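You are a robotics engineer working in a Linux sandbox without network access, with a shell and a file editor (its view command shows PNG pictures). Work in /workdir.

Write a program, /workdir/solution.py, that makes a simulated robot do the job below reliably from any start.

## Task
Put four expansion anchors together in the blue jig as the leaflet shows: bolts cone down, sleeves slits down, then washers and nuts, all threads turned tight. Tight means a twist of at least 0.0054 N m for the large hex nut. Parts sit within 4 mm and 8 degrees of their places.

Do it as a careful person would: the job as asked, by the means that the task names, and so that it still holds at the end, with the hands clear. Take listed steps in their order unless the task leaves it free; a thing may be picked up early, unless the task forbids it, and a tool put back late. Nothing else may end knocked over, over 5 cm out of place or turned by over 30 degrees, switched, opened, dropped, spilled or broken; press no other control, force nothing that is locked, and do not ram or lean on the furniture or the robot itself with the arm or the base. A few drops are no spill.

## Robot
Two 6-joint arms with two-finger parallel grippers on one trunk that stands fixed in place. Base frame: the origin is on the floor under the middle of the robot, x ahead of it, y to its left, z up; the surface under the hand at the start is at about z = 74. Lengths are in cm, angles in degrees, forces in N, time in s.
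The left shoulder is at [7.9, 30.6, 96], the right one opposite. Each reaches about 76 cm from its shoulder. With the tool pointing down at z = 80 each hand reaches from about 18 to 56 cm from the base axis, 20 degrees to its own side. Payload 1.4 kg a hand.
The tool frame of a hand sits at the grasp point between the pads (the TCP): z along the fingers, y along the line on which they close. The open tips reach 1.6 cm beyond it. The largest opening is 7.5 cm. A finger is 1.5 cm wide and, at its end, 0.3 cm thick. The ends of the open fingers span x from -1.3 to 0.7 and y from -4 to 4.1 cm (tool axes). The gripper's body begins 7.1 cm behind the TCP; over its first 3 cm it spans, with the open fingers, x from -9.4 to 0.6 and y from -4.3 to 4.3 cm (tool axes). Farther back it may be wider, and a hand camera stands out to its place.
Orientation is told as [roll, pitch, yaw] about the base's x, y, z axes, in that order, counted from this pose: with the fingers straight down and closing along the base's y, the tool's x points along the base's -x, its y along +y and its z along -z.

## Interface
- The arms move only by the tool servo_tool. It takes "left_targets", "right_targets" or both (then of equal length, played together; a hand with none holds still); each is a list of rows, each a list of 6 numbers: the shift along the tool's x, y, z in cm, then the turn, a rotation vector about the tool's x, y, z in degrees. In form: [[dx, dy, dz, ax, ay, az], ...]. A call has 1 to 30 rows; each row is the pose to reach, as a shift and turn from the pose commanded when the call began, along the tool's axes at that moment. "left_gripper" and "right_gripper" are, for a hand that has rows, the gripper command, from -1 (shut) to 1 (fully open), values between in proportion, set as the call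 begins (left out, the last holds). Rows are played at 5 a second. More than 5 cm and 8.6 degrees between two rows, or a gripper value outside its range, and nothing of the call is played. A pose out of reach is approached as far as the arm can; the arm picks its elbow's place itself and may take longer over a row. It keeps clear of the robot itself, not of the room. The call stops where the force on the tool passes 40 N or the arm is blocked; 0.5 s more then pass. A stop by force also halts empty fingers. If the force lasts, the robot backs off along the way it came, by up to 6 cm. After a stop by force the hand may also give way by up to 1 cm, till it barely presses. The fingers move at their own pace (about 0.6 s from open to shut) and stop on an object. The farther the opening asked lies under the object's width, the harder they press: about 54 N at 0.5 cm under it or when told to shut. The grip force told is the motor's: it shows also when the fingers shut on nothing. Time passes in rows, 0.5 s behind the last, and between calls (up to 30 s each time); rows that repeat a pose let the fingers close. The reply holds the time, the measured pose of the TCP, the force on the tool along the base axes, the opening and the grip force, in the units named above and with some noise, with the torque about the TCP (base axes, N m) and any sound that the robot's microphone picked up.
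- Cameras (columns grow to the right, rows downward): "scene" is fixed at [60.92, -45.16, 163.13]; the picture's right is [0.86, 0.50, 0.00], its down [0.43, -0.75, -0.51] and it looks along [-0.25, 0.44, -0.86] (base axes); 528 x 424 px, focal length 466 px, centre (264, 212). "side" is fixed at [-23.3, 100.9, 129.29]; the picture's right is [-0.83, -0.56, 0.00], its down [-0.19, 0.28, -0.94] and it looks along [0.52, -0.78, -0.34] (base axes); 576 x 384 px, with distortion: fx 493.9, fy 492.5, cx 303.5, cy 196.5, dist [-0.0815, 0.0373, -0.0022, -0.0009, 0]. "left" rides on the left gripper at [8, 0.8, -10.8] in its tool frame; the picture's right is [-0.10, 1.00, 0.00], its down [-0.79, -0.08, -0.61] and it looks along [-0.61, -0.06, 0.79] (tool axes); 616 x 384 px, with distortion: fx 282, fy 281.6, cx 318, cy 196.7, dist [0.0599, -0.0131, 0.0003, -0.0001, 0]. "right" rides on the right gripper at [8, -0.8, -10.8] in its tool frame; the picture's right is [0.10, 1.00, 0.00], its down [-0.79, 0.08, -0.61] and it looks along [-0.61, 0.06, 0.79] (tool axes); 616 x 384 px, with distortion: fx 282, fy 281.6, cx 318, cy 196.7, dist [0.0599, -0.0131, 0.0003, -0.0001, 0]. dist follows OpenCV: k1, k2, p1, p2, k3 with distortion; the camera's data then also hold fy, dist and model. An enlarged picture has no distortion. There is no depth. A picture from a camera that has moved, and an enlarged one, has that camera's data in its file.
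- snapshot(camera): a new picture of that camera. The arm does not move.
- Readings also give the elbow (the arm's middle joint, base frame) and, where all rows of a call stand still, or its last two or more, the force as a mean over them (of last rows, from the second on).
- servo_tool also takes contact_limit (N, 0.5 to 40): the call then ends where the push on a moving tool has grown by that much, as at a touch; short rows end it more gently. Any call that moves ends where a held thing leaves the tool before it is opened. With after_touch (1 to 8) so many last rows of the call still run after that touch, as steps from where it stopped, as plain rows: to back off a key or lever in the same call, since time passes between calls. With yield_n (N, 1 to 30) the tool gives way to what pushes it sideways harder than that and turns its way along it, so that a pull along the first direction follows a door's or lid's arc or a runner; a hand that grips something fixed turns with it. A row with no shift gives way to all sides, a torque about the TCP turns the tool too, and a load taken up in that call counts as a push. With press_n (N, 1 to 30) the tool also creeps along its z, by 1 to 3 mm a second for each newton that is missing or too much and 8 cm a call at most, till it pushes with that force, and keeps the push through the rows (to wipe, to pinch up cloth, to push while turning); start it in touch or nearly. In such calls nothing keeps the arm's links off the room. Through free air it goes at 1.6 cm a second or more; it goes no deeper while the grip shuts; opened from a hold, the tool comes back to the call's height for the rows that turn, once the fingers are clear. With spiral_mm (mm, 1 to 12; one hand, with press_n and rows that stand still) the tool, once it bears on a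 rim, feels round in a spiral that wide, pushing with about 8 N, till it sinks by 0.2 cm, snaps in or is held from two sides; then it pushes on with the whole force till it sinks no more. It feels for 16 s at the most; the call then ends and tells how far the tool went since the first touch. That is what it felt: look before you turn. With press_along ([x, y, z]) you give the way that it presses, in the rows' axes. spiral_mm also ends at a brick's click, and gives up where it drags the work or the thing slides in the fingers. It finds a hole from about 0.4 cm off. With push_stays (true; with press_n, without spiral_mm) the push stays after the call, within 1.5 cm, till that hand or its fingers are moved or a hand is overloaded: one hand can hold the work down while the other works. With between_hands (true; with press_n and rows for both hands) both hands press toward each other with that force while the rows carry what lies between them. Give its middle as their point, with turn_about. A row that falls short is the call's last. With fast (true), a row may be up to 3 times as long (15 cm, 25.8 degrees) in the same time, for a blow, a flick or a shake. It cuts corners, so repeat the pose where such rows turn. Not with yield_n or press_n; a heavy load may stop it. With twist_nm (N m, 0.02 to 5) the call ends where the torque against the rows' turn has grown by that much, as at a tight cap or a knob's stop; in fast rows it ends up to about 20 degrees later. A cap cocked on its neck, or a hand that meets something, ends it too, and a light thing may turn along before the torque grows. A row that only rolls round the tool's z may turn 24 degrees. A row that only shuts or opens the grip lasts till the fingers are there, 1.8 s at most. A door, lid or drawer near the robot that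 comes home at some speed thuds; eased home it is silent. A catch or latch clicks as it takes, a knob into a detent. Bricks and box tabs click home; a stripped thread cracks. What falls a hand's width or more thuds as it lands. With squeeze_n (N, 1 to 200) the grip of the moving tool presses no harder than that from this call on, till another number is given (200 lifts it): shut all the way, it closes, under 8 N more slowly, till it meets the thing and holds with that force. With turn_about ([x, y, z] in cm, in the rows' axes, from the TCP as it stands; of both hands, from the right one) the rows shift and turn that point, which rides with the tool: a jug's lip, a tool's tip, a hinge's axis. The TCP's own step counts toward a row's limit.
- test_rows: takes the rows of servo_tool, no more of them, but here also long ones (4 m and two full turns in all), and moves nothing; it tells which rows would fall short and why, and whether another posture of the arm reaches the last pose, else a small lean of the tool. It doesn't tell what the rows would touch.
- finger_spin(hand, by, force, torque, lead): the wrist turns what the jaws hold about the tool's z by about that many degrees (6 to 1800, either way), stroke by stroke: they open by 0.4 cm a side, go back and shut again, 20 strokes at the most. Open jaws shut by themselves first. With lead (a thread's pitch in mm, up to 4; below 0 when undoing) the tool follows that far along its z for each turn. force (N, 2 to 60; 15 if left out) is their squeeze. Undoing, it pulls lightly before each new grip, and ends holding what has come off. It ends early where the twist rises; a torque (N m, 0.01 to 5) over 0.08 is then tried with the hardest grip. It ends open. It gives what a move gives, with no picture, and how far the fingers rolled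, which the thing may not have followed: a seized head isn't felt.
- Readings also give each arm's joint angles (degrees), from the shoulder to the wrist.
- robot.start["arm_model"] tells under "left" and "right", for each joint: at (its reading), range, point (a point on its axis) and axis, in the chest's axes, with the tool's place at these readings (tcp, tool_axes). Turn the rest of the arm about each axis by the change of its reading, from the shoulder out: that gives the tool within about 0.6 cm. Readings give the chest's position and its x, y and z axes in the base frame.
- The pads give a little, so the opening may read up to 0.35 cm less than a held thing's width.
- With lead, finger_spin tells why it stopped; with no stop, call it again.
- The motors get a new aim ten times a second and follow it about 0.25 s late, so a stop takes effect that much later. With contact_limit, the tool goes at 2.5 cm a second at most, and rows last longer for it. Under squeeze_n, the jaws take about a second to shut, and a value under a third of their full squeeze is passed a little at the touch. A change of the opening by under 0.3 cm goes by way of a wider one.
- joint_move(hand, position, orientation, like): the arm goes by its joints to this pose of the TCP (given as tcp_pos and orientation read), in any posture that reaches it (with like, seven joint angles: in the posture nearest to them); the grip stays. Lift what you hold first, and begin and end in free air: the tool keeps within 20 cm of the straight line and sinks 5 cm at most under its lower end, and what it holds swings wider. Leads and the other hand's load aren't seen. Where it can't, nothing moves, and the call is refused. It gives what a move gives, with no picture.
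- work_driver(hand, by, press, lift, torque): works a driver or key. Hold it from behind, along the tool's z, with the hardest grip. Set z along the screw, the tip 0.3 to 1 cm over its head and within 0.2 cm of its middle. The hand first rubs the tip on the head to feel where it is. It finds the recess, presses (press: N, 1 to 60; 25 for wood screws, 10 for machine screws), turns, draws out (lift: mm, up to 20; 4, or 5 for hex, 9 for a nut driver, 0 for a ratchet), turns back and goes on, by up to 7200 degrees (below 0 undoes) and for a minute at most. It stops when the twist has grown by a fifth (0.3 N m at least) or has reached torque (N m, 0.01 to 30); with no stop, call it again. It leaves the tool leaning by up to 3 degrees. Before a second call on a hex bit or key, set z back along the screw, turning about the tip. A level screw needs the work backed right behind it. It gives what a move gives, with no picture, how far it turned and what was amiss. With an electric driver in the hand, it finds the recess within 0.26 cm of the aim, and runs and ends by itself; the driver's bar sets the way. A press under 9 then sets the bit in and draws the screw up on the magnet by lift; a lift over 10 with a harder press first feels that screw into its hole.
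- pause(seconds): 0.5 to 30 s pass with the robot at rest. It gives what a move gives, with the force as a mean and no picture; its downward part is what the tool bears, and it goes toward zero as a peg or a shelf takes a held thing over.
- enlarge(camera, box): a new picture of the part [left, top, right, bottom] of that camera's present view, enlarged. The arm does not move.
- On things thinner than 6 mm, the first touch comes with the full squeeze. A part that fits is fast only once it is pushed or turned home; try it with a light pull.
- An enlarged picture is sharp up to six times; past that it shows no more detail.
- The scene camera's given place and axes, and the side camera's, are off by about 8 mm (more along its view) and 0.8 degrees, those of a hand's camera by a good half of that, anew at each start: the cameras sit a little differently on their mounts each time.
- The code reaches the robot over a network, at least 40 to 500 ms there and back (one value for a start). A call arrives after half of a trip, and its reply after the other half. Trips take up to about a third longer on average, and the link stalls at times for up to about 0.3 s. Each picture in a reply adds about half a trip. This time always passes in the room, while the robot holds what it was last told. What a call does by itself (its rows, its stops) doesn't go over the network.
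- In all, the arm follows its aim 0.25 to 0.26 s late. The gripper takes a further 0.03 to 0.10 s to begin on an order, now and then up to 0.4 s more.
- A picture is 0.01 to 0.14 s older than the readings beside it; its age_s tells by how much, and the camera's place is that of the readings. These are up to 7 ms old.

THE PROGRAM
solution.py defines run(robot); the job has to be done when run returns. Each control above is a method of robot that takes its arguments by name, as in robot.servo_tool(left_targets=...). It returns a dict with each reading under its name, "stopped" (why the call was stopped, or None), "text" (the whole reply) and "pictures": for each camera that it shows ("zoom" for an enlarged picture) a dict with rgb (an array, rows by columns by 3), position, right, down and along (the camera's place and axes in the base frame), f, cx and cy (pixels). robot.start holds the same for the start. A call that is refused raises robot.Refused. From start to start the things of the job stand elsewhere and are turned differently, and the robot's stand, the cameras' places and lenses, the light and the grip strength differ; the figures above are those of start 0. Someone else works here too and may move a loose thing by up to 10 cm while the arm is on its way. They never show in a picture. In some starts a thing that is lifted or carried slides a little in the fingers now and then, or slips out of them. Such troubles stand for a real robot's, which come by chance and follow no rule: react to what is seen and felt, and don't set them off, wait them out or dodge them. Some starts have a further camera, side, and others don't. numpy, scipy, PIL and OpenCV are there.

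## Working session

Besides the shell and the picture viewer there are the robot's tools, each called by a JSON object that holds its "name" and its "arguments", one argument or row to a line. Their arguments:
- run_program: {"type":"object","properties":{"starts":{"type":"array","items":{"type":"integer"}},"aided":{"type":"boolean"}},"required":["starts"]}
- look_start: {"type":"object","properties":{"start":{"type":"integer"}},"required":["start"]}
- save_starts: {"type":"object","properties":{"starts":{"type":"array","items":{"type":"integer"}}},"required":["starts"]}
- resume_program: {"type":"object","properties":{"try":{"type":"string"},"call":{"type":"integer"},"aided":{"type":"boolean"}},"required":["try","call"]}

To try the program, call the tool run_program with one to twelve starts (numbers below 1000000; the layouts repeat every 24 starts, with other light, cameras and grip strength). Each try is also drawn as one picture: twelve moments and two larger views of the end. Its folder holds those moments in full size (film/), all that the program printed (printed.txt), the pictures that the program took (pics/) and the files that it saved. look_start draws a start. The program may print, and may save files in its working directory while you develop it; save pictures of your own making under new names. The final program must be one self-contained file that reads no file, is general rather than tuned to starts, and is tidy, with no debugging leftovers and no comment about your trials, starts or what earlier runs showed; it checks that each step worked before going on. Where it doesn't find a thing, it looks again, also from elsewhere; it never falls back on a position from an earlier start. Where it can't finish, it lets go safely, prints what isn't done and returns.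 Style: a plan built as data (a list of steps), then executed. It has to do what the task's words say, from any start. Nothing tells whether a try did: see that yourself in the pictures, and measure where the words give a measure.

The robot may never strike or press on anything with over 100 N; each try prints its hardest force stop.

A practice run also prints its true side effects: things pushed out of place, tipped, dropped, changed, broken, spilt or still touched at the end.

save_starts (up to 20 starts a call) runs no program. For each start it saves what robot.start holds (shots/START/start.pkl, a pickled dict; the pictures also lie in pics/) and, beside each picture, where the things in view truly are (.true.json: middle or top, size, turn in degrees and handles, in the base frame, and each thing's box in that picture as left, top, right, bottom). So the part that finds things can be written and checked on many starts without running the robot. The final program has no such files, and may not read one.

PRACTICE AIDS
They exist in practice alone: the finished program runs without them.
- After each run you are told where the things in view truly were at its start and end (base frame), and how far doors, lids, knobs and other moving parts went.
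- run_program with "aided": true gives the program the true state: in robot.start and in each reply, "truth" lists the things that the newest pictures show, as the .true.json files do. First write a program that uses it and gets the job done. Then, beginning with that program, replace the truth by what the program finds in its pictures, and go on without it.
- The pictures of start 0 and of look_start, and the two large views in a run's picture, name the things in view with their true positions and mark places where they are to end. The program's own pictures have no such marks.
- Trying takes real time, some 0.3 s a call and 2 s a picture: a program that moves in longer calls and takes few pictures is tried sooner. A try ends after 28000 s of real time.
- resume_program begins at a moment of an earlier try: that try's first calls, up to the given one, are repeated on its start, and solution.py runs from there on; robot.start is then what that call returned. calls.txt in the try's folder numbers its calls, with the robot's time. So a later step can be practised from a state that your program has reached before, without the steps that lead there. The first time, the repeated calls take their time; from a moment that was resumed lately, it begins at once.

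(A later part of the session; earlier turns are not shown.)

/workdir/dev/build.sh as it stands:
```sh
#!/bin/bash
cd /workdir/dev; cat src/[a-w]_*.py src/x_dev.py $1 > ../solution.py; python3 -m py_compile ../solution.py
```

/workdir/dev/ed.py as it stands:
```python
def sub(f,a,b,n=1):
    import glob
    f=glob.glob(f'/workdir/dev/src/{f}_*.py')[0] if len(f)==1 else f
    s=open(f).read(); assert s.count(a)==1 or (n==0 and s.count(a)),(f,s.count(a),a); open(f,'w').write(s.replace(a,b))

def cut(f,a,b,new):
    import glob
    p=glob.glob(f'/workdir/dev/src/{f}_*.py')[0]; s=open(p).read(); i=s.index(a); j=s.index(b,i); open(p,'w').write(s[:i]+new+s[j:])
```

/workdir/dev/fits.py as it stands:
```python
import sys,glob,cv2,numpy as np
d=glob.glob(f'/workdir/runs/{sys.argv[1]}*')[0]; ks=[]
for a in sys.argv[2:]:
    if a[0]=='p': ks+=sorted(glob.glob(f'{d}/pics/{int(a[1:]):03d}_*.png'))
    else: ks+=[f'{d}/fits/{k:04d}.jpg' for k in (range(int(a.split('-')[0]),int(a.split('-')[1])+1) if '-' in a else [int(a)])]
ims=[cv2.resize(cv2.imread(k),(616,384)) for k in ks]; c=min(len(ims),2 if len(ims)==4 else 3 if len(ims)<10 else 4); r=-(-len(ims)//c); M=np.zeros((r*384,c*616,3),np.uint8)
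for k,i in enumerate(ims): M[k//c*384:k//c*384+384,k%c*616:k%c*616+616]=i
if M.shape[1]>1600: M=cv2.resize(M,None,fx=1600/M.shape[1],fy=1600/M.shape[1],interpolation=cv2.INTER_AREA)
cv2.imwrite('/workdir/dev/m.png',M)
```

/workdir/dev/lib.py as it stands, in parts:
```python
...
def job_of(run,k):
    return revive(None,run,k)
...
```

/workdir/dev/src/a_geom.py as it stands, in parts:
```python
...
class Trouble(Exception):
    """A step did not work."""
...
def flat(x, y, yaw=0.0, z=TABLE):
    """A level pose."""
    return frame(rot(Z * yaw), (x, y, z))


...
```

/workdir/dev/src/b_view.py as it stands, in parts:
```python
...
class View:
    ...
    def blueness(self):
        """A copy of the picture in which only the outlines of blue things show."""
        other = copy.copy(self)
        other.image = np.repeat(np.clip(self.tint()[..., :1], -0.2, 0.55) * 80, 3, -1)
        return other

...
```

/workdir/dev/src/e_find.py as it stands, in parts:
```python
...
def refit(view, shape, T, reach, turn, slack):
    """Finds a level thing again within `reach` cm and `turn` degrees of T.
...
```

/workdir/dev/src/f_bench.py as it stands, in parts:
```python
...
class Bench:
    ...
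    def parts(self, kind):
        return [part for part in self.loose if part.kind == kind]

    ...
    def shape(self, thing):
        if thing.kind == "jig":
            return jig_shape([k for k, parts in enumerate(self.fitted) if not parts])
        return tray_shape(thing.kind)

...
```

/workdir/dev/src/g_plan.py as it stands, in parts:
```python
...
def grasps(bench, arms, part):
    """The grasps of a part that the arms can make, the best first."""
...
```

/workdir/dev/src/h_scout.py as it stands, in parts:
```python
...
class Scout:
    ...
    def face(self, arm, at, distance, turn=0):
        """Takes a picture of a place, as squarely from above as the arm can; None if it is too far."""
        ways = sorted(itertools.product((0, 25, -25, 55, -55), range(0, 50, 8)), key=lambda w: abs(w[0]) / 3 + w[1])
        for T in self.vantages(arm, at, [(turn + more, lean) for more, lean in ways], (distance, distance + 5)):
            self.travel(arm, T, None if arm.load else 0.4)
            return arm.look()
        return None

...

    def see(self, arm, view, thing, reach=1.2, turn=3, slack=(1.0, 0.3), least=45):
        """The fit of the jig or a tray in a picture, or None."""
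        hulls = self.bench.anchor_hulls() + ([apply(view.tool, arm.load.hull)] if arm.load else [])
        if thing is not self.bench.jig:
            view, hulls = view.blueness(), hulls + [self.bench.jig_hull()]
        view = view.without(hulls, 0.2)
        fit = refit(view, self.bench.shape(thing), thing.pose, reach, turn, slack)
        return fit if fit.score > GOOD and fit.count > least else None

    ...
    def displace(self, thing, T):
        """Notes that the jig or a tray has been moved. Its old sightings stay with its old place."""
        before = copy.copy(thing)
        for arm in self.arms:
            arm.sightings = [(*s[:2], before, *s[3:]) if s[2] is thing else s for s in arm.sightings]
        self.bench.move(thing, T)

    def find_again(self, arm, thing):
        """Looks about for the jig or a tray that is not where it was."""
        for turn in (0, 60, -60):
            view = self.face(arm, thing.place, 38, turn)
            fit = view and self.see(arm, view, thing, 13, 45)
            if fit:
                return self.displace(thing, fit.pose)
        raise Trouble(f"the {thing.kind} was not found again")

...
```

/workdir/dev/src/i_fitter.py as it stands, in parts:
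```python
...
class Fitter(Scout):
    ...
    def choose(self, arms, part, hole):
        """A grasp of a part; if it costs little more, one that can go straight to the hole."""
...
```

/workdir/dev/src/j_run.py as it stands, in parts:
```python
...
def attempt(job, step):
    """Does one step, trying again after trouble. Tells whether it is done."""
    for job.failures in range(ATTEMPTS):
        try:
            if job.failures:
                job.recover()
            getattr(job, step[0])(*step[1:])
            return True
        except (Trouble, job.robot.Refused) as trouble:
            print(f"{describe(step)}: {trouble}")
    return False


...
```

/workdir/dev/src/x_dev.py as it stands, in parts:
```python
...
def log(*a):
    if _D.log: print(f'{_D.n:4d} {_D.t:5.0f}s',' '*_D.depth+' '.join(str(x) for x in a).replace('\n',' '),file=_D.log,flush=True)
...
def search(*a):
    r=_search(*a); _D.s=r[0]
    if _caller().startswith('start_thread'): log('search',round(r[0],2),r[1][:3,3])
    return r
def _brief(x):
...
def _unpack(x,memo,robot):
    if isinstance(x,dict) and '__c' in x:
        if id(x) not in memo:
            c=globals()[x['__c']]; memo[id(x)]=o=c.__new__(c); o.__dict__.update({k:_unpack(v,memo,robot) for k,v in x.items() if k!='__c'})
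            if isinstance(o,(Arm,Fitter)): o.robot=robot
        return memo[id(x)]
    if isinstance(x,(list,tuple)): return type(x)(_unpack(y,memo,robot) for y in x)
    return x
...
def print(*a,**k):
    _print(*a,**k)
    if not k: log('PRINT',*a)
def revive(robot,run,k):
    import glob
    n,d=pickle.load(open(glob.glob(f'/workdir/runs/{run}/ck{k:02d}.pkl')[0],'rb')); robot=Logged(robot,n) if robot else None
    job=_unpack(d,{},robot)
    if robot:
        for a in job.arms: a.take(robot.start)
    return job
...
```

View /workdir/dev/m.png

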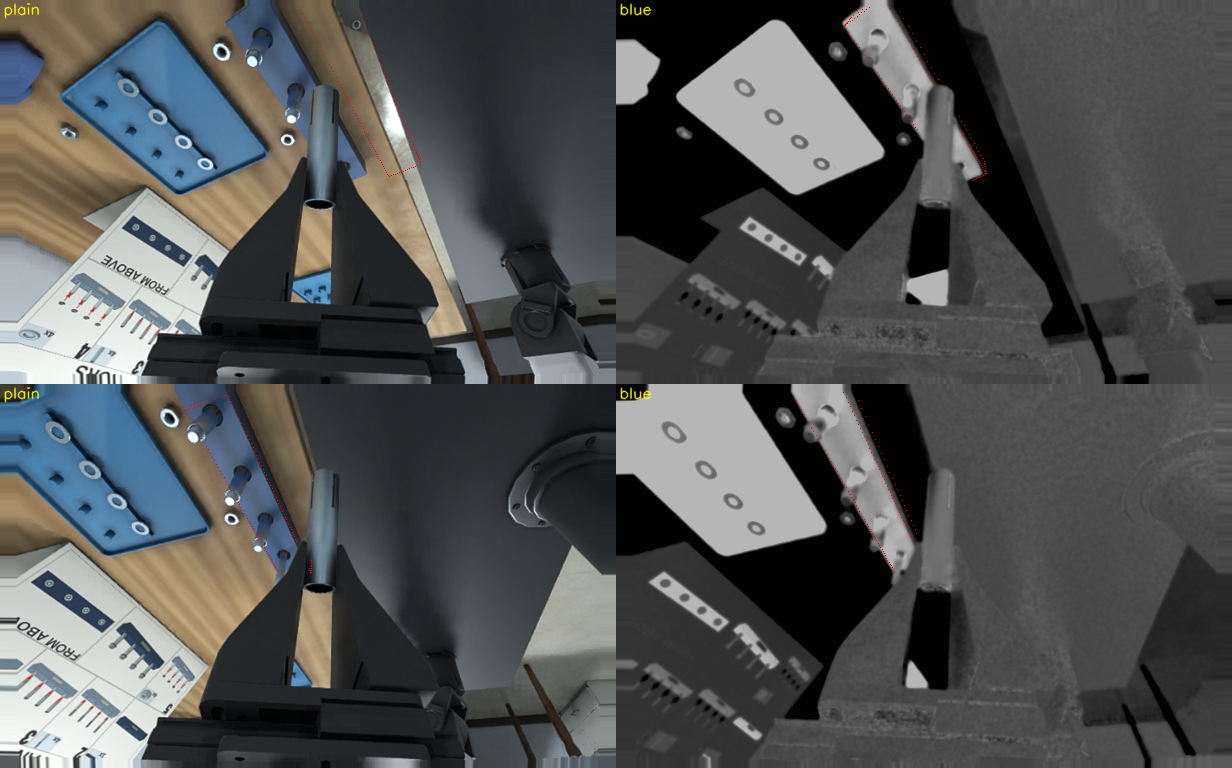

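```bash
cd /workdir; cat > /tmp/e4.py <<'EOF'
exec(open('/workdir/dev/ed.py').read())
sub('h','''slack=(1.0, 0.3), least=45):
        """The fit''','''slack=(1.0, 0.3), least=45, guess=None):
        """The fit''')
sub('h','fit = refit(view, self.bench.shape(thing), thing.pose, reach, turn, slack)','fit = refit(view, self.bench.shape(thing), thing.pose if guess is None else guess, reach, turn, slack)')
cut('h','''        for turn in (0, 60, -60):
            view = self.face(arm, thing.place, 38''','        raise Trouble(f"the {thing.kind} was not found again")','''        poses = [thing.pose @ flat(0, 0, yaw, 0) for yaw in range(-45, 46, 3)]
        for turn in (0, 60, -60):
            view = self.face(arm, thing.place, 38, turn)
            if view:
                guess = search(view.blueness(), self.bench.shape(thing), poses, 0.8, 13 * X, 13 * Y)[1]
                fit = self.see(arm, view, thing, 2.0, guess=guess)
                if fit and fit.score > 0.72:
                    return self.displace(thing, fit.pose)
''')
sub('x',"    job=_unpack(d,{},robot)\n","    job=_unpack(d,{},robot); job.bench.__dict__.setdefault('failed',[])\n")
EOF
python3 /tmp/e4.py
cat > dev/t41.py <<'EOF'
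exec(open('/workdir/dev/lib.py').read())
for run,k,kind in(('026_start34',20,'nut'),('026_start34',14,'nut'),('026_start34',2,'bolt'),('026_start34',6,'sleeve'),('026_start34',10,'washer'),('026_start33',14,'nut')):
    job=job_of(run,k)
    for p in job.bench.parts(kind):
        t=time.time(); gs=grasps(job.bench,job.arms,p); g=job.choose(job.arms,p,3); print(run,k,_brief(p),_brief(g),len(gs),f'{time.time()-t:.1f}s')
job=job_of('026_start34',20); p=job.bench.parts('nut')[0]
for _ in range(6):
    g=job.choose(job.arms,p,3); print(_brief(g)); job.bench.failed.append(g.pose)
EOF
python3 dev/t41.py
```

```text
026_start34 20 nut@[31.02  1.2  74.5 ] grasp(right [30.81  0.95 75.8 ]h51l-0 gap 3.5 cost 0.3) 91 7.7s
026_start34 14 nut@[31.02  1.2  74.5 ] grasp(right [30.81  0.95 75.8 ]h51l-0 gap 3.5 cost 0.3) 91 8.8s
026_start34 14 nut@[ 59.32 -14.64  74.34] grasp(right [ 58.67 -14.69  75.65]h4l32 gap 3.5 cost 0.9) 13 2.7s
026_start34 14 nut@[ 25.34 -19.57  74.33] grasp(right [ 25.06 -19.73  75.63]h30l-0 gap 3.5 cost 0.5) 53 5.2s
026_start34 14 nut@[ 31.05 -12.74  74.37] grasp(right [ 30.86 -12.48  75.67]h-54l-0 gap 3.5 cost 0.5) 77 7.7s
026_start34 2 bolt@[39.2  47.55 76.05] grasp(left [39.22 46.58 76.48]h92l40 gap 2.7 cost 0.4) 23 1.0s
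026_start34 2 bolt@[43.59 47.67 76.05] grasp(left [43.62 46.7  76.48]h92l40 gap 2.7 cost 0.4) 24 0.9s
026_start34 2 bolt@[47.99 47.79 76.05] grasp(left [48.02 46.82 76.48]h92l40 gap 2.7 cost 0.4) 22 0.9s
026_start34 2 bolt@[52.39 47.91 76.05] grasp(left [52.42 46.94 76.48]h92l40 gap 2.7 cost 0.4) 17 0.8s
026_start34 6 sleeve@[ 50.81 -15.4   77.7 ] grasp(right [ 50.24 -15.56  80.67]h15l20 gap 3.2 cost 0.3) 64 2.2s
026_start34 6 sleeve@[ 50.86 -10.8   77.7 ] grasp(right [ 50.34 -11.1   80.67]h30l20 gap 3.2 cost 0.3) 60 2.2s
026_start34 6 sleeve@[50.91 -6.2  77.7 ] grasp(right [50.39 -6.5  80.67]h30l20 gap 3.2 cost 0.3) 44 1.9s
026_start34 6 sleeve@[50.96 -1.6  77.7 ] grasp(right [50.38 -1.93 80.63]h30l30 gap 3.2 cost 0.5) 43 2.0s
026_start34 10 washer@[ 44.79 -15.53  75.38] grasp(right [ 44.7  -15.84  76.52]h75l-0 gap 4.0 cost 0.4) 74 5.4s
026_start34 10 washer@[ 44.83 -10.93  75.38] grasp(right [ 44.75 -11.24  76.52]h75l-0 gap 4.0 cost 0.4) 82 5.0s
026_start34 10 washer@[44.88 -6.33 75.38] grasp(right [44.8  -6.64 76.52]h75l-0 gap 4.0 cost 0.4) 94 5.1s
026_start34 10 washer@[44.93 -1.73 75.38] grasp(left [44.81 -1.28 76.58]h-75l12 gap 4.0 cost 0.5) 111 5.4s
026_start33 14 nut@[59.94 -4.67 74.46] grasp(right [59.48 -5.13 75.78]h45l32 gap 3.5 cost 0.9) 13 1.6s
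026_start33 14 nut@[52.23 14.96 74.48] grasp(left [52.2  15.28 75.78]h-84l-0 gap 3.5 cost 0.4) 55 2.5s
026_start33 14 nut@[ 30.38 -13.59  74.39] grasp(left [ 30.29 -13.64  75.81]h33l-12 gap 3.5 cost 1.5) 59 9.6s
026_start33 14 nut@[35.71 32.62 74.59] grasp(left [35.39 32.56 75.89]h10l-0 gap 3.5 cost 0.3) 68 2.4s
grasp(right [30.81  0.95 75.8 ]h51l-0 gap 3.5 cost 0.3)
grasp(left [30.98  1.3  75.92]h-69l-12 gap 3.5 cost 0.7)
grasp(left [30.91  1.21 75.92]h-9l-12 gap 3.5 cost 0.8)
grasp(right [30.81  0.95 75.8 ]h51l-0 gap 3.5 cost 1.3)
grasp(left [30.62  1.38 75.86]h-25l10 gap 3.5 cost 1.6)
grasp(left [30.98  1.3  75.92]h-69l-12 gap 3.5 cost 1.8)
```

```bash
cd /workdir; grep -h '\[servo_tool\]\|REFUSED' runs/026_*/log.txt | cut -c12-200 | sed 's/[0-9.-]\+/N/g' | sort | uniq -c | sort -rn | head; sed -n '/step 15/,/step 16/p' runs/026_start33/log.txt | cut -c1-170
python3 - <<'EOF'
exec(open('/workdir/dev/ed.py').read())
sub('j','except (Trouble, job.robot.Refused) as trouble:','except (Trouble, job.robot.Refused, ValueError, cv2.error) as trouble:')
EOF
bash dev/build.sh full.py
```

```text
      5   [servo_tool] stopped in row N (right hand): the torque grew by the amount asked; the commanded pose is now the measured one stopped in row N (right hand): the torque grew by the amount as
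      2   [servo_tool] stopped in row N (left hand): the torque grew by the amount asked; the commanded pose is now the measured one stopped in row N (left hand): the torque grew by the amount aske
 398   925s ===== step 15 ('tighten', 0) real 1451 cpu 135
 398   925s tighten 0
 398   925s  fly right [ 25.4  -12.24  88.02]h103l-0 3.80
 400   929s  fit#151 refit<see 0.98 n94 at [25.18 -2.05 77.3 ] yaw 91 tilt 0.3 s0.38
 401   929s  fit#152 find_nut<read_nut 0.90 n138 at [ 25.33 -12.07  83.68] yaw 0 tilt 0.3 s0.44
 401   929s  fit#153 find_nut<read_nut 0.90 n138 at [ 25.32 -12.05  83.65] yaw 0 tilt 0.4 s0.44
 401   929s  fit#154 find_nut<read_nut 0.89 n138 at [ 25.32 -12.03  83.61] yaw 0 tilt 0.5 s0.44
 401   929s  tip_depth -> 0.26
 402   933s  . line<descend 3 to [ 25.33 -12.32  87.03] off [ 0.08 -0.03  0.1 ] 0.7deg F [-0.3 -0.6  0.7] g3.81  
 403   935s  . line<descend 3 to [ 25.33 -12.32  85.83] off [0.05 0.1  0.2 ] 0.5deg F [ 0.4 -1.   0.1] g3.81  
 404   937s  . line<descend 3 to [ 25.33 -12.32  85.03] off [-0.04 -0.05 -0.06] 0.5deg F [ 0.4  0.6 -0.4] g3.81  
 405   941s  . spin<tighten 12 to [ 25.16 -11.88  85.03] off [ 0.14 -0.03 -0.07] 0.5deg F [0.8 0.9 0.4] g1.79 Tz0.01 
 406   946s  . spin<tighten 13 to [ 25.5  -12.25  85.03] off [-0.01 -0.05 -0.04] 0.2deg F [-0.5  0.5  0.5] g3.82 Tz0.00 
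 407   950s  . spin<tighten 14 to [ 25.16 -11.88  85.03] off [ 0.05  0.06 -0.09] 0.3deg F [2.1 0.2 0.6] g1.80 Tz0.02 
 408   955s  . spin<tighten 13 to [ 25.5  -12.25  85.03] off [ 0.12 -0.04 -0.03] 0.2deg F [-0.8 -0.5  0.1] g3.80 Tz-0.02 
 409   960s  . spin<tighten 14 to [ 25.16 -11.88  85.03] off [ 0.01 -0.06 -0.13] 0.6deg F [0.8 0.7 0.9] g1.81 Tz0.00 
 410   964s  . spin<tighten 13 to [ 25.5  -12.25  85.03] off [0.06 0.09 0.01] 0.3deg F [-0.8 -0.2  0.1] g3.81 Tz-0.03 
 411   969s  . spin<tighten 14 to [ 25.16 -11.88  85.03] off [ 0.01 -0.04 -0.1 ] 0.7deg F [ 0.1  0.2 -0.1] g1.80 Tz0.00 
 412   974s  . spin<tighten 13 to [ 25.5  -12.25  85.03] off [ 0.07  0.02 -0.08] 0.3deg F [-0.8 -0.7  0.4] g3.83 Tz0.03 
 413   979s  . spin<tighten 14 to [ 25.16 -11.88  85.03] off [ 0.07 -0.04 -0.15] 0.6deg F [0.1 1.  0. ] g1.78 Tz-0.01 
 414   983s  . spin<tighten 13 to [ 25.5  -12.25  85.03] off [ 0.11  0.04 -0.02] 0.4deg F [ 0.9  0.8 -0.2] g3.78 Tz0.01 
 415   988s  . spin<tighten 14 to [ 25.16 -11.88  85.03] off [-0.02 -0.06 -0.11] 0.5deg F [ 1.2 -0.2  0. ] g1.80 Tz0.00 
 416   993s  . spin<tighten 13 to [ 25.5  -12.25  85.03] off [ 0.04  0.02 -0.1 ] 0.1deg F [-0.7  0.5  0.1] g3.82 Tz0.02 
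 417   998s  . spin<tighten 14 to [ 25.16 -11.88  85.03] off [-0.01 -0.07 -0.16] 0.5deg F [1.  0.4 0.4] g1.79 Tz-0.01 
 418  1002s  . spin<tighten 13 to [ 25.5  -12.25  85.03] off [ 0.09 -0.    0.01] 0.3deg F [ 0.1 -0.8 -0.2] g3.81 Tz0.00 
 419  1007s  . spin<tighten 14 to [ 25.16 -11.88  85.03] off [-0.05 -0.01 -0.08] 0.5deg F [ 2.1  1.7 -0.6] g1.77 Tz0.01 
 420  1012s  . spin<tighten 13 to [ 25.5  -12.25  85.03] off [ 0.1  -0.03 -0.1 ] 0.2deg F [-0.5 -0.3  0.6] g3.80 Tz0.00 
 421  1016s  . spin<tighten 14 to [ 25.16 -11.88  85.03] off [-0.02 -0.02 -0.19] 0.5deg F [0.3 0.2 0.3] g1.82 Tz-0.03 
 422  1021s  . spin<tighten 13 to [ 25.5  -12.25  85.03] off [ 0.08  0.02 -0.07] 0.2deg F [-0.4 -0.6 -0.1] g3.81 Tz0.02 
 423  1026s  . spin<tighten 14 to [ 25.16 -11.88  85.03] off [-0.   -0.12 -0.11] 0.5deg F [-0.6  0.  -1.3] g1.80 Tz-0.01 
 424  1030s  . spin<tighten 13 to [ 25.5  -12.25  85.03] off [ 0.08 -0.    0.03] 0.1deg F [ 0.  -0.4  0. ] g3.79 Tz0.04 
 425  1035s  . spin<tighten 14 to [ 25.16 -11.88  85.03] off [ 0.08 -0.08  0.04] 0.6deg F [ 1.3  1.1 -0.2] g1.77 Tz0.00 
 426  1040s  . spin<tighten 13 to [ 25.5  -12.25  85.03] off [ 0.09  0.13 -0.03] 0.3deg F [ 0.7 -0.2  0.4] g3.76 Tz0.00 
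 427  1042s  . line<tighten 4 to [ 25.6  -12.12  87.99] off [ 0.1   0.03 -0.17] 0.1deg F [-0.1 -0.2 -0.1] g3.76  
 428  1042s  fit#155 find_nut<read_nut 0.94 n138 at [ 25.34 -12.11  82.94] yaw 44 tilt 0.4 s0.49
 428  1042s  fit#156 find_nut<read_nut 0.94 n138 at [ 25.33 -12.09  82.91] yaw 44 tilt 0.5 s0.49
 428  1042s  fit#157 find_nut<read_nut 0.96 n138 at [ 25.31 -12.08  82.88] yaw 44 tilt 0.5 s0.49
 428  1042s  tip_depth -> 0.08
 428  1042s  fit#158 presence<washer_under 0.82 n33 at [ 25.3  -12.1   82.52] yaw 0 tilt 0.0 s0.35
 428  1042s  fit#159 presence<washer_under 0.88 n48 at [ 25.35 -12.15  82.52] yaw -0 tilt 0.0 s0.29
 429  1046s  . line<descend 9 to [ 25.25 -12.32  86.98] off [-0.02  0.03  0.09] 0.2deg F [-1.1 -0.5 -0.7] g3.76  
 430  1048s  . line<descend 3 to [ 25.25 -12.32  85.78] off [0.15 0.23 0.17] 0.6deg F [-0.3  0.   0.4] g3.76  
 431  1050s  . line<descend 3 to [ 25.25 -12.32  84.98] off [0.06 0.06 0.12] 0.5deg F [-0.2 -0.2  0.1] g3.76  
 432  1054s  . spin<tighten 11 to [ 25.14 -11.9   84.98] off [ 0.17 -0.06  0.14] 0.7deg F [-0.4 -1.7  2.4] g1.79 Tz-0.02 
 433  1058s  . spin<tighten 13 to [ 25.48 -12.27  84.98] off [0.07 0.   0.03] 0.3deg F [ 0.5  1.  -0.2] g3.82 Tz-0.04 
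 434  1061s  grip 0.0 -> 1.77 at [ 25.56 -12.26  85.  ] lag [0. 0. 0.]
 435  1064s  . line<wrench 7 to [ 25.48 -12.27  82.48] off [0.08 0.05 2.37] 0.9deg F [-3.6  0.5 19.8] g1.77 Tz0.02 
 436  1065s  [servo_tool] stopped in row 2 (right hand): the torque grew by the amount asked; the commanded pose is now the measured one stopped in row 2 (right hand): th
 436  1065s  . wrench<tighten 10 to [ 25.24 -12.32  82.48] off [0.31 0.06 2.63] 59.7deg F [ 0.4  0.9 -0.3] g1.77 Tz-0.03 STOPPED
 437  1072s  . wrench<tighten 18 to [ 25.07 -12.01  84.98] off [-0.01 -0.18 -0.04] 0.5deg F [ 0.4 -0.3  2.3] g1.77 Tz0.04 
 438  1074s  grip 3.8 -> 3.81 at [ 25.14 -12.07  84.78] lag [0. 0. 0.]
 438  1074s  wrench -> True
 439  1076s  . line<tighten 4 to [ 25.14 -12.07  87.78] off [-0.09 -0.18 -0.43] 0.3deg F [0.7 0.1 0.4] g3.81  
 440  1076s  fit#160 find_nut<read_nut 0.93 n138 at [ 25.38 -12.33  82.91] yaw 14 tilt 0.4 s0.45
 440  1076s  fit#161 find_nut<read_nut 0.93 n138 at [ 25.4  -12.34  82.87] yaw 14 tilt 0.3 s0.45
 440  1076s  fit#162 find_nut<read_nut 0.92 n138 at [ 25.42 -12.34  82.84] yaw 14 tilt 0.2 s0.45
 440  1076s  tip_depth -> 0.08
 440  1076s  fit#163 presence<washer_under 0.86 n29 at [ 25.57 -12.38  82.57] yaw 0 tilt 0.0 s0.31
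 440  1076s  fit#164 presence<washer_under 0.91 n44 at [ 25.5  -12.37  82.55] yaw -0 tilt 0.0 s0.26
 440  1076s ===== step 16 ('fit', 'nut', 1) real 1781 cpu 141
```

{"name": "run_program", "arguments": {
  "starts": [35,36]
}}

```text
start 35: the program ran to its end; ended at 1651 s after 712 calls; force stops 0; side effects: none; picture: runs/027_start35/film.png
truly, at the start (base frame, cm): blue anchor jig middle [50.7, 8.2, 75.7], turned 78.0 degrees; large cone bolt middle [43.9, 37.7, 76.0], turned -7.0 degrees; long slit sleeve middle [56.8, -11.1, 77.7], turned -90.0 degrees; large washer middle [50.8, -11.1, 75.4], turned -90.0 degrees; large cone bolt middle [48.4, 37.2, 76.0], turned 173.0 degrees; long slit sleeve middle [56.8, -15.7, 77.7], turned -70.0 degrees; large washer middle [50.8, -15.7, 75.4], turned -90.0 degrees; large cone bolt middle [52.6, 36.7, 76.0], turned -7.0 degrees; long slit sleeve middle [56.8, -20.3, 77.7], turned -50.0 degrees; large washer middle [50.8, -20.3, 75.4], turned -90.0 degrees; large cone bolt middle [57.0, 36.1, 76.0], turned -7.0 degrees; long slit sleeve middle [56.8, -24.9, 77.7], turned -30.0 degrees; large washer middle [50.8, -24.9, 75.4], turned -90.0 degrees; large hex nut middle [30.9, 3.9, 74.5], turned -122.0 degrees; large hex nut middle [35.6, -14.4, 74.5], turned 101.0 degrees; large hex nut middle [38.4, 12.6, 74.5], turned 92.0 degrees
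truly, at the end (base frame, cm): blue anchor jig middle [48.3, 8.6, 75.7], turned 77.0 degrees; large cone bolt middle [50.5, 18.3, 79.3], turned 35.0 degrees; long slit sleeve middle [50.5, 18.3, 79.3], turned 137.0 degrees; large washer middle [50.5, 18.3, 82.7], turned 142.0 degrees; large cone bolt middle [49.0, 11.9, 79.3], turned -44.0 degrees; long slit sleeve middle [49.0, 11.8, 79.3], turned 88.0 degrees; large washer middle [48.9, 11.9, 82.7], turned 97.0 degrees; large cone bolt middle [47.5, 5.5, 79.3], turned 10.0 degrees; long slit sleeve middle [47.5, 5.5, 79.3], turned 106.0 degrees; large washer middle [47.5, 5.6, 82.7], turned 130.0 degrees; large cone bolt middle [46.1, -1.0, 79.3], turned 0.0 degrees; long slit sleeve middle [46.1, -1.0, 79.3], turned 167.0 degrees; large washer middle [46.1, -0.9, 82.7], turned -45.0 degrees; large hex nut middle [50.5, 18.3, 83.4], turned -21.0 degrees; large hex nut middle [47.5, 5.5, 83.4], turned -60.0 degrees; large hex nut middle [49.0, 11.9, 83.4], turned 149.0 degrees
return jig: the jig did not come along
All four anchors are together and tight.
calls 712 sim 1651 real 2974 cpu 195

start 36: the program ran to its end; ended at 1567 s after 628 calls; force stops 0; side effects: none; picture: runs/027_start36/film.png
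truly, at the start (base frame, cm): blue anchor jig middle [29.8, -5.1, 75.7], turned 92.0 degrees; large cone bolt middle [39.7, 48.2, 76.0], turned 1.0 degrees; long slit sleeve middle [51.8, -1.1, 77.7], turned -90.0 degrees; large washer middle [45.8, -1.1, 75.4], turned -90.0 degrees; large cone bolt middle [44.2, 48.3, 76.0], turned -179.0 degrees; long slit sleeve middle [51.8, -5.7, 77.7], turned -70.0 degrees; large washer middle [45.8, -5.7, 75.4], turned -90.0 degrees; large cone bolt middle [48.5, 48.3, 76.0], turned 1.0 degrees; long slit sleeve middle [51.8, -10.3, 77.7], turned -50.0 degrees; large washer middle [45.8, -10.3, 75.4], turned -90.0 degrees; large cone bolt middle [52.9, 48.4, 76.0], turned 1.0 degrees; long slit sleeve middle [51.8, -14.9, 77.7], turned -30.0 degrees; large washer middle [45.8, -14.9, 75.4], turned -90.0 degrees; large hex nut middle [40.6, 8.8, 74.5], turned 77.0 degrees; large hex nut middle [50.3, 3.9, 74.5], turned -17.0 degrees; large hex nut middle [53.2, 11.6, 74.5], turned 42.0 degrees
truly, at the end (base frame, cm): blue anchor jig middle [29.8, -5.1, 75.7], turned 92.0 degrees; large cone bolt middle [30.1, -14.9, 79.3], turned 26.0 degrees; long slit sleeve middle [29.4, 4.8, 79.3], turned 170.0 degrees; large washer middle [29.5, 4.8, 82.7], turned 123.0 degrees; large cone bolt middle [29.8, -8.4, 79.3], turned 164.0 degrees; long slit sleeve middle [29.7, -1.9, 79.3], turned 100.0 degrees; large washer middle [29.7, -1.8, 82.7], turned 110.0 degrees; large cone bolt middle [29.6, -1.9, 79.3], turned 36.0 degrees; long slit sleeve middle [29.8, -8.4, 79.3], turned -79.0 degrees; large washer middle [29.8, -8.5, 82.7], turned -87.0 degrees; large cone bolt middle [29.4, 4.8, 79.3], turned 100.0 degrees; long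 slit sleeve middle [30.1, -14.9, 79.3], turned 180.0 degrees; large washer middle [30.1, -14.8, 82.7], turned 72.0 degrees; large hex nut middle [29.6, -1.9, 83.4], turned -142.0 degrees; large hex nut middle [29.8, -8.4, 83.4], turned 133.0 degrees; large hex nut middle [29.4, 4.8, 83.4], turned -16.0 degrees
All four anchors are together and tight.
calls 628 sim 1567 real 2771 cpu 172
```

```bash
cd /workdir; cat > dev/chk.py <<'EOF'
# summary of a run + montage of the last read_nut fits
import sys,re,subprocess
ids=[]
for run in sys.argv[1:]:
    L=open(f'/workdir/runs/{run}/log.txt').read().split('\n')
    print(run,'misses:',[ (l.split()[0],l.split()[2]) for l in L if re.search(r'(slide_on|start_thread|wrench|seated) -> False',l)],'set_down',sum('set_down ' in l and '<' not in l and ' . ' not in l for l in L))
    low=[(re.search(r'fit#\d+ \S+',l).group(0),l.split()[4]) for l in L if re.search(r'fit#\d+ (bolt_end|find_nut)',l) and float(l.split()[4])<.7]
    print(' low',low); print(' tip',[l.split()[-1] for l in L if 'tip_depth' in l])
    print(' felt',[ (l.split()[0],re.search(r'shift.*at',l).group(0)) for l in L if 'felt' in l and max(abs(float(x)) for x in re.findall(r'-?\d+\.\d*',re.search(r'shift.*turn',l).group(0)))>.3])
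    k=max(i for i,l in enumerate(L) if "('inspect',)" in l) if any("('inspect',)" in l for l in L) else 0
    f=[int(re.search(r'fit#(\d+)',l).group(1)) for l in L[k:] if 'find_nut<read_nut' in l][::3][-4:]
    ids+=[f'/workdir/runs/{run}/fits/{i:04d}.jpg' for i in f]
import cv2,numpy as np
ims=[cv2.resize(cv2.imread(p),(370,230),interpolation=cv2.INTER_AREA) for p in ids]
while len(ims)%4: ims.append(ims[0]*0)
cv2.imwrite('/workdir/dev/m.png',np.vstack([np.hstack(ims[i:i+4]) for i in range(0,len(ims),4)]))
EOF
python3 dev/chk.py 027_start35 027_start36; sed -n '/step 22/,/step 23/p' runs/027_start35/log.txt | cut -c1-170
```

```text
027_start35 misses: [] set_down 2
 low []
 tip ['0.24', '0.08', '0.08', '0.26', '0.10', '0.08', '0.88', '0.08', '0.10', '0.78', '0.08', '0.10', '0.08', '0.10', '0.08', '0.08']
 felt [('257', 'shift [0.03 0.03 0.78] turn [-0.11 -0.66  0.03] at')]
027_start36 misses: [] set_down 0
 low [('fit#165 bolt_end<aim', '0.54')]
 tip ['0.28', '0.08', '0.08', '0.26', '0.08', '0.08', '0.82', '0.08', '0.10', '0.76', '0.08', '0.10', '0.08', '0.10', '0.08', '0.08']
 felt [('109', 'shift [-0.31 -0.    0.09] turn [-0.06  0.26 -0.05] at')]
 673  1580s ===== step 22 ('return_jig',) real 2842 cpu 187
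 673  1580s slide function
 673  1580s  fly left [30.12 -0.4  86.76]h-88l10 7.50
 675  1584s  fit#241 refit<see 0.98 n92 at [29.64 -1.34 77.31] yaw 91 tilt 0.1 s0.47
 676  1586s  . line<slide 4 to [29.63 -0.84 81.67] off [-0.02 -0.06 -0.12] 0.8deg F [0.  0.1 1. ] g7.48  
 677  1588s  . line<descend 4 to [29.63 -0.84 80.17] off [-0.   -0.02 -0.02] 0.6deg F [-0.9  0.5  0.1] g7.48  
 678  1590s  . line<descend 4 to [29.63 -0.84 78.67] off [ 0.07 -0.05 -0.04] 0.6deg F [ 1.2 -0.5 -0.1] g7.48  
 679  1591s  . line<descend 3 to [29.63 -0.84 77.67] off [-0.   -0.01  0.  ] 0.7deg F [-0.2 -0.7  1. ] g7.48  
 680  1593s  grip 0.0 -> 4.99 at [29.64 -0.82 77.57] lag [-0.06  0.04  0.03]
 681  1595s  . line<drag 6 to [29.64 -0.82 82.07] off [-0.18  0.13 -4.32] 0.5deg F [  2.1  -3.  -24. ] g4.99  
 682  1598s  . drag<slide 12 to [34.63  3.67 82.07] off [-2.61 -0.95 -4.13] 5.1deg F [ -2.5  -6.9 -22.9] g4.99  
 683  1602s  . drag<slide 12 to [41.63  9.12 82.07] off [-3.71 -0.69 -4.11] 7.6deg F [ -5.3  -3.5 -17.4] g4.99  
 684  1605s  . drag<slide 12 to [47.61 10.91 82.07] off [-6.   -0.43 -3.94] 12.7deg F [ -7.8  -3.9 -14.1] g4.99  
 685  1608s  . drag<slide 12 to [51.65  9.33 82.07] off [-6.65  0.65 -3.84] 15.6deg F [-11.5   1.3 -10. ] g4.99  
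 686  1611s  [servo_tool]  left hand out of reach, approached as far as the arm can: row 7 (row 7: joint 4 at its end (1 is at the shoulder); short by 0.5 cm and 0.0 degr
 686  1611s  . drag<slide 10 to [54.93  7.41 82.07] off [-7.47  2.2  -5.68] 17.0deg F [ -6.4   1.3 -10.6] g4.99  STOPPED
 687  1612s  [servo_tool]  left hand out of reach, approached as far as the arm can: row 1 (row 1: joint 4 at its end (1 is at the shoulder); short by 1.3 cm and 2.0 degr
 687  1612s  . drag<slide 2 to [54.93  6.19 82.07] off [-5.71  2.47 -3.78] 11.7deg F [ -6.2   2.4 -13.7] g4.99  STOPPED
 688  1613s  [servo_tool]  left hand out of reach, approached as far as the arm can: row 1 (row 1: the arm can't take that pose from this posture; short by 2.6 cm and 4.0
 688  1613s  . drag<slide 2 to [54.93  5.54 82.07] off [-4.32  2.59 -3.48] 8.0deg F [ -7.6   0.4 -12.6] g4.99  STOPPED
 689  1614s  [servo_tool]  left hand out of reach, approached as far as the arm can: row 1 (row 1: the arm can't take that pose from this posture; short by 2.6 cm and 3.0
 689  1614s  . drag<slide 2 to [54.93  5.22 82.07] off [-5.45  3.51 -4.91] 11.4deg F [ -4.6   0.3 -13.5] g4.99  STOPPED
 690  1615s  . line<drag 4 to [49.41  8.75 77.57] off [ 3.85 -2.3   3.75] 13.1deg F [ -1.5  -1.6 -13.1] g4.99  
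 691  1617s  grip 7.5 -> 7.45 at [54.6   7.25 83.14] lag [0. 0. 0.]
 692  1620s  . line<slide 12 to [54.6   7.25 92.14] off [ 1.67 -0.1   8.46] 17.8deg F [-0.9  0.  -0.7] g7.45  
 693  1620s  fit#242 refit<see 1.00 n88 at [49.21  7.95 77.45] yaw 76 tilt 0.1 s0.40
 693  1620s PRINT return jig: the jig did not come along
 694  1623s grip 7.5 -> 7.45 at [ 56.27   7.15 100.61] lag [0. 0. 0.]
 694  1623s ===== step 23 ('inspect',) real 2938 cpu 189
```

View /workdir/dev/m.png

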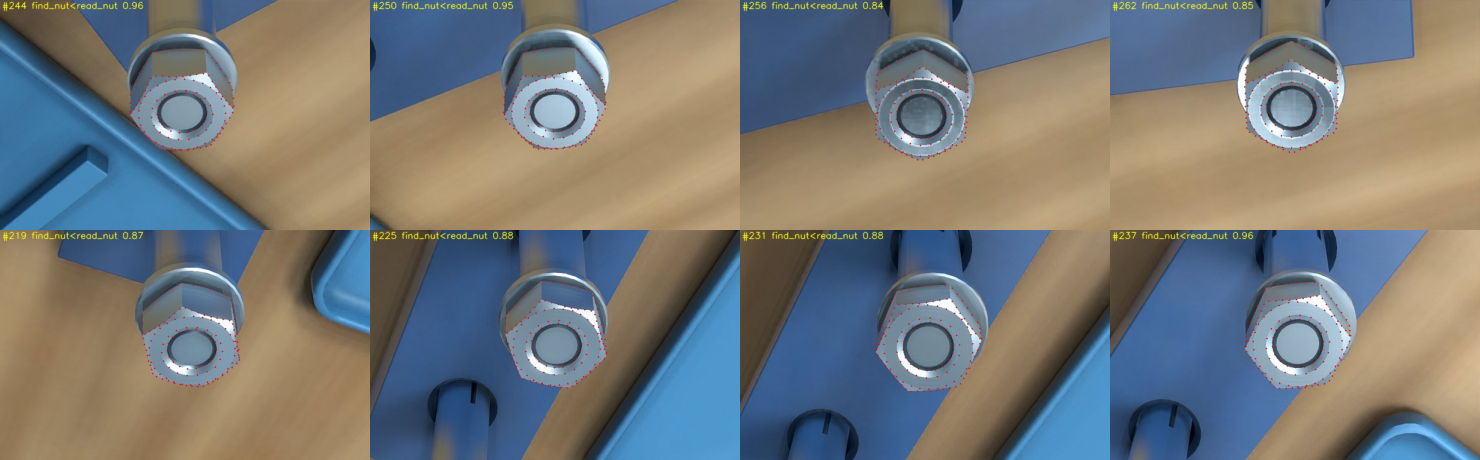

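```bash
cd /workdir; grep -h 'out of reach' runs/027_start35/log.txt | cut -c1-460; grep -l 'out of reach' runs/*/log.txt; grep -h 'out of reach' runs/0[01]*/log.txt runs/02[0-6]*/log.txt | cut -c1-400 | head; sed -n '/step 1 /,/step 2 /p' runs/027_start35/log.txt | grep 'drag\|slide' | cut -c1-170; grep -h 'drag<slide' runs/026_start33/log.txt | cut -c1-150; sed -n '/^ 25[0-9] /p' runs/027_start35/log.txt | cut -c1-170; grep 'fit#16[3-6] ' runs/027_start36/log.txt; python3 dev/fits.py 027_start36 165
```

```text
 686  1611s  [servo_tool]  left hand out of reach, approached as far as the arm can: row 7 (row 7: joint 4 at its end (1 is at the shoulder); short by 0.5 cm and 0.0 degrees)
 687  1612s  [servo_tool]  left hand out of reach, approached as far as the arm can: row 1 (row 1: joint 4 at its end (1 is at the shoulder); short by 1.3 cm and 2.0 degrees)
 688  1613s  [servo_tool]  left hand out of reach, approached as far as the arm can: row 1 (row 1: the arm can't take that pose from this posture; short by 2.6 cm and 4.0 degrees)
 689  1614s  [servo_tool]  left hand out of reach, approached as far as the arm can: row 1 (row 1: the arm can't take that pose from this posture; short by 2.6 cm and 3.0 degrees)
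runs/020_start2/log.txt
runs/024_start8/log.txt
runs/027_start35/log.txt
 601  1270s  [servo_tool]  right hand out of reach, approached as far as the arm can: row 4 (row 4: joint 6 at its end (1 is at the shoulder); short by 0.2 cm and 4.0 degrees)
 602  1271s  [servo_tool]  right hand out of reach, approached as far as the arm can: row 1 (row 1: joint 6 at its end (1 is at the shoulder); short by 0.4 cm and 1.0 degrees)
 603  1272s  [servo_tool]  right hand out of reach, approached as far as the arm can: row 1 (row 1: joint 6 at its end (1 is at the shoulder); short by 2.1 cm and 4.0 degrees)
 604  1273s  [servo_tool]  right hand out of reach, approached as far as the arm can: row 1 (row 1: joint 6 at its end (1 is at the shoulder); short by 1.8 cm and 4.0 degrees)
 608  1280s  [servo_tool]  right hand out of reach, approached as far as the arm can: row 1 (row 1: joint 6 at its end (1 is at the shoulder); short by 0.7 cm and 1.0 degrees)
 609  1281s  [servo_tool]  right hand out of reach, approached as far as the arm can: row 2 (row 2: joint 6 at its end (1 is at the shoulder); short by 0.5 cm and 1.0 degrees)
 610  1282s  [servo_tool]  right hand out of reach, approached as far as the arm can: row 1 (row 1: joint 6 at its end (1 is at the shoulder); short by 3.1 cm and 2.0 degrees)
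 611  1283s  [servo_tool]  right hand out of reach, approached as far as the arm can: row 1 (row 1: joint 6 at its end (1 is at the shoulder); short by 2.7 cm and 2.0 degrees)
 619  1296s  [servo_tool]  right hand out of reach, approached as far as the arm can: row 4 (row 4: joint 6 at its end (1 is at the shoulder); short by 0.2 cm and 3.0 degrees)
 620  1297s  [servo_tool]  right hand out of reach, approached as far as the arm can: row 2 (row 2: joint 6 at its end (1 is at the shoulder); short by 0.5 cm and 2.0 degrees)
  61   155s slide function
 101   242s  . line<slide 4 to [51.79  7.54 80.73] off [-0.19  0.47 -0.45] 1.3deg F [-2.3 -0.1 -0.8] g7.50  
 106   250s  . line<drag 6 to [51.75  7.43 81.09] off [-0.12  0.06 -4.36] 0.7deg F [ -1.7   1.7 -16.3] g5.02  
 107   254s  . drag<slide 12 to [46.24  8.4  81.09] off [ 0.68  0.14 -4.41] 0.8deg F [  7.8  -2.  -14.1] g5.02  
 108   257s  . drag<slide 12 to [38.98  9.14 81.09] off [ 0.24  0.26 -4.48] 0.9deg F [  5.5  -1.8 -20.2] g5.02  
 109   260s  . drag<slide 12 to [34.15  6.88 81.09] off [-1.39  1.78 -4.43] 4.4deg F [  0.8   1.  -23.4] g5.02  
 110   264s  . drag<slide 12 to [32.18  0.78 81.09] off [-1.31  2.96 -4.35] 6.7deg F [  0.3   3.8 -21.2] g5.02  
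 111   267s  . drag<slide 10 to [30.05 -4.58 81.09] off [-0.54  3.85 -4.31] 8.6deg F [ -0.6   5.1 -16.9] g5.02  
 112   268s  . drag<slide 2 to [29.74 -5.39 81.09] off [-0.46  4.08 -4.28] 9.1deg F [  0.9   5.4 -16.9] g5.02  
 113   269s  . drag<slide 2 to [29.56 -5.39 81.09] off [-0.29  4.07 -4.28] 9.1deg F [  2.9   4.8 -16.2] g5.02  
 114   271s  . drag<slide 2 to [29.39 -5.39 81.09] off [-0.12  4.07 -4.28] 9.1deg F [  2.3   6.5 -14.6] g5.02  
 115   274s  . line<drag 10 to [29.28 -1.39 76.59] off [ 0.05  0.33 -0.06] 1.5deg F [ 3.1 -0.3  3.2] g5.02  
 117   278s  . line<slide 7 to [29.38 -1.39 85.28] off [-0.22  0.22 -0.59] 0.2deg F [ 0.   0.  -0.4] g7.52  
  77   224s  . drag<slide 12 to [30.4  15.14 81.22] off [-0.03  0.26 -4.06] 1.1deg F [  0.1   0.2 -27.7] g4.98  
  78   228s  . drag<slide 12 to [27.03 18.46 81.22] off [-0.99 -0.02 -3.21] 2.4deg F [  0.9  -1.1 -29.1] g4.98  
  79   231s  . drag<slide 12 to [25.88 15.36 81.22] off [-1.21  0.09 -3.02] 3.4deg F [ -0.5   0.6 -29.2] g4.98  
  80   235s  . drag<slide 12 to [26.08  5.66 81.22] off [-0.99  0.56 -3.97] 2.7deg F [  0.1   0.2 -27.2] g4.98  
  81   238s  . drag<slide 10 to [25.95 -2.68 81.22] off [-0.85  2.88 -4.02] 6.4deg F [ -0.1   5.9 -17.3] g4.98  
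  82   240s  . drag<slide 2 to [25.88 -4.15 81.22] off [-0.68  3.16 -3.98] 7.0deg F [ -0.2   5.6 -17.7] g4.98  
  83   241s  . drag<slide 2 to [25.74 -4.91 81.22] off [-0.58  3.26 -4.04] 7.2deg F [ -2.5   9.8 -16.2] g4.98  
 667  1763s  . drag<slide 12 to [25.47  5.2  82.23] off [-0.01 -2.29 -4.11] 5.5deg F [  0.7  -5.4 -25.4] g4.99  
 668  1767s  . drag<slide 12 to [25.4  14.65 82.23] off [-0.41 -0.96 -3.96] 3.6deg F [  0.8  -0.6 -33.1] g4.99  
 669  1770s  . drag<slide 12 to [27.34 17.35 82.23] off [-0.8  -0.13 -3.74] 2.0deg F [ -1.2   0.3 -33.7] g4.99  
 670  1774s  . drag<slide 12 to [31.21 14.53 82.23] off [-0.69  0.17 -3.99] 1.2deg F [ -2.    0.7 -33.3] g4.99  
 671  1777s  . drag<slide 10 to [34.29 12.22 82.23] off [-1.47 -0.01 -3.98] 4.2deg F [ -6.9  -0.2 -23. ] g4.99  
 672  1779s  . drag<slide 2 to [34.79 12.15 82.23] off [-1.57 -0.03 -3.98] 4.0deg F [ -5.7  -1.1 -21.8] g4.99  
 250   543s  . line<descend 2 to [ 56.98 -21.5   80.39] off [ 0.06  0.01 -0.05] 0.4deg F [-0.1  0.2  0.1] g3.20  
 251   545s  grip 0.0 -> 1.49 at [ 57.03 -21.51  80.26] lag [-0.23  0.06 -0.37]
 252   547s  . line<take_up 4 to [ 56.98 -21.5   83.39] off [-0.32  0.06 -0.89] 0.8deg F [ 0.6 -0.6  0.3] g1.50  
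 252   547s put right 1
 252   547s  fly right [29.53 -4.51 92.02]h61l20 None
 254   552s  fit#92 refit<see 0.98 n93 at [29.8  -0.65 77.28] yaw 92 tilt 0.4 s0.37
 255   552s  fit#93 held_fit<feel 0.66 n87 at [29.64 -4.   85.83] yaw 15 tilt 0.5 s0.29
 256   552s  fit#94 held_fit<feel 0.99 n93 at [29.68 -3.9  85.01] yaw 15 tilt 0.4 s0.47
 257   552s  fit#95 held_fit<feel 0.99 n93 at [29.68 -3.92 85.04] yaw 15 tilt 0.5 s0.50
 257   552s  felt True shift [0.03 0.03 0.78] turn [-0.11 -0.66  0.03] at [1.64 0.03 6.81]
 258   552s  fit#96 bolt_end<aim 0.98 n43 at [29.9  -4.05 74.8 ] yaw 92 tilt 0.0 s0.46
 258   552s  aim -> ([29.56 -4.67 90.77]h61l19, [29.8  -0.65 77.4 ]h-88l-0)
 259   556s  . line<descend 2 to [29.56 -4.67 91.97] off [-0.08 -0.06 -0.01] 0.1deg F [ 0.5  0.8 -1.1] g1.46  
 423   967s  fit#163 refit<see 0.99 n152 at [30.03 -4.96 77.34] yaw 92 tilt 0.4 s0.48
 424   967s  fit#164 held_fit<feel 0.94 n99 at [29.84 -8.34 86.61] yaw 0 tilt 0.6 s0.42
 425   967s  fit#165 bolt_end<aim 0.54 n48 at [29.87 -8.26 74.8 ] yaw 92 tilt 0.0 s0.24
 438  1003s  fit#166 refit<see 0.96 n70 at [29.85 -4.83 77.39] yaw 92 tilt 0.1 s0.37
```

View /workdir/dev/m.png

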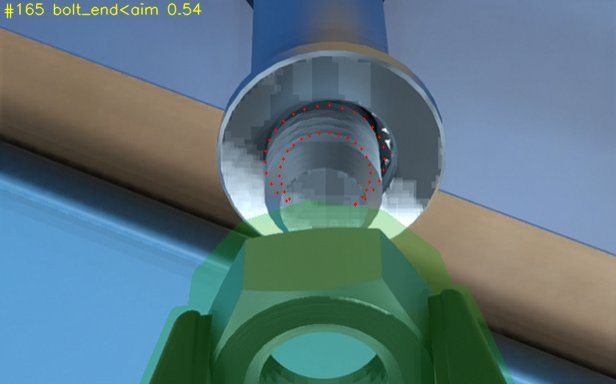

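```bash
cd /workdir; cp solution.py dev/last_full.py; cat > solution.py <<'EOF'
import numpy as np
def run(robot):
    def go(rows):
        r=robot.servo_tool(left_targets=rows); print(r['left_tcp_pos'],r['left_orientation'],r['stopped'],[l for l in r['text'].split('\n') if 'reach' in l or 'command' in l])
    go([[0,0,0,0,0,0]]*3)
    go([[0,0,-min(k,8)*3,0,0,0] for k in range(1,12)])
    go([[0,0,0,0,0,0]]*3)
    go([[0,0,min(k,4)*3,0,0,0] for k in range(1,8)])
    go([[0,0,0,0,0,min(k,18)*8] for k in range(1,21)])
    go([[0,0,0,0,0,0]]*3)
    go([[0,0,0,0,0,-min(k,10)*8] for k in range(1,13)])
EOF
```

```text
(no output)
```

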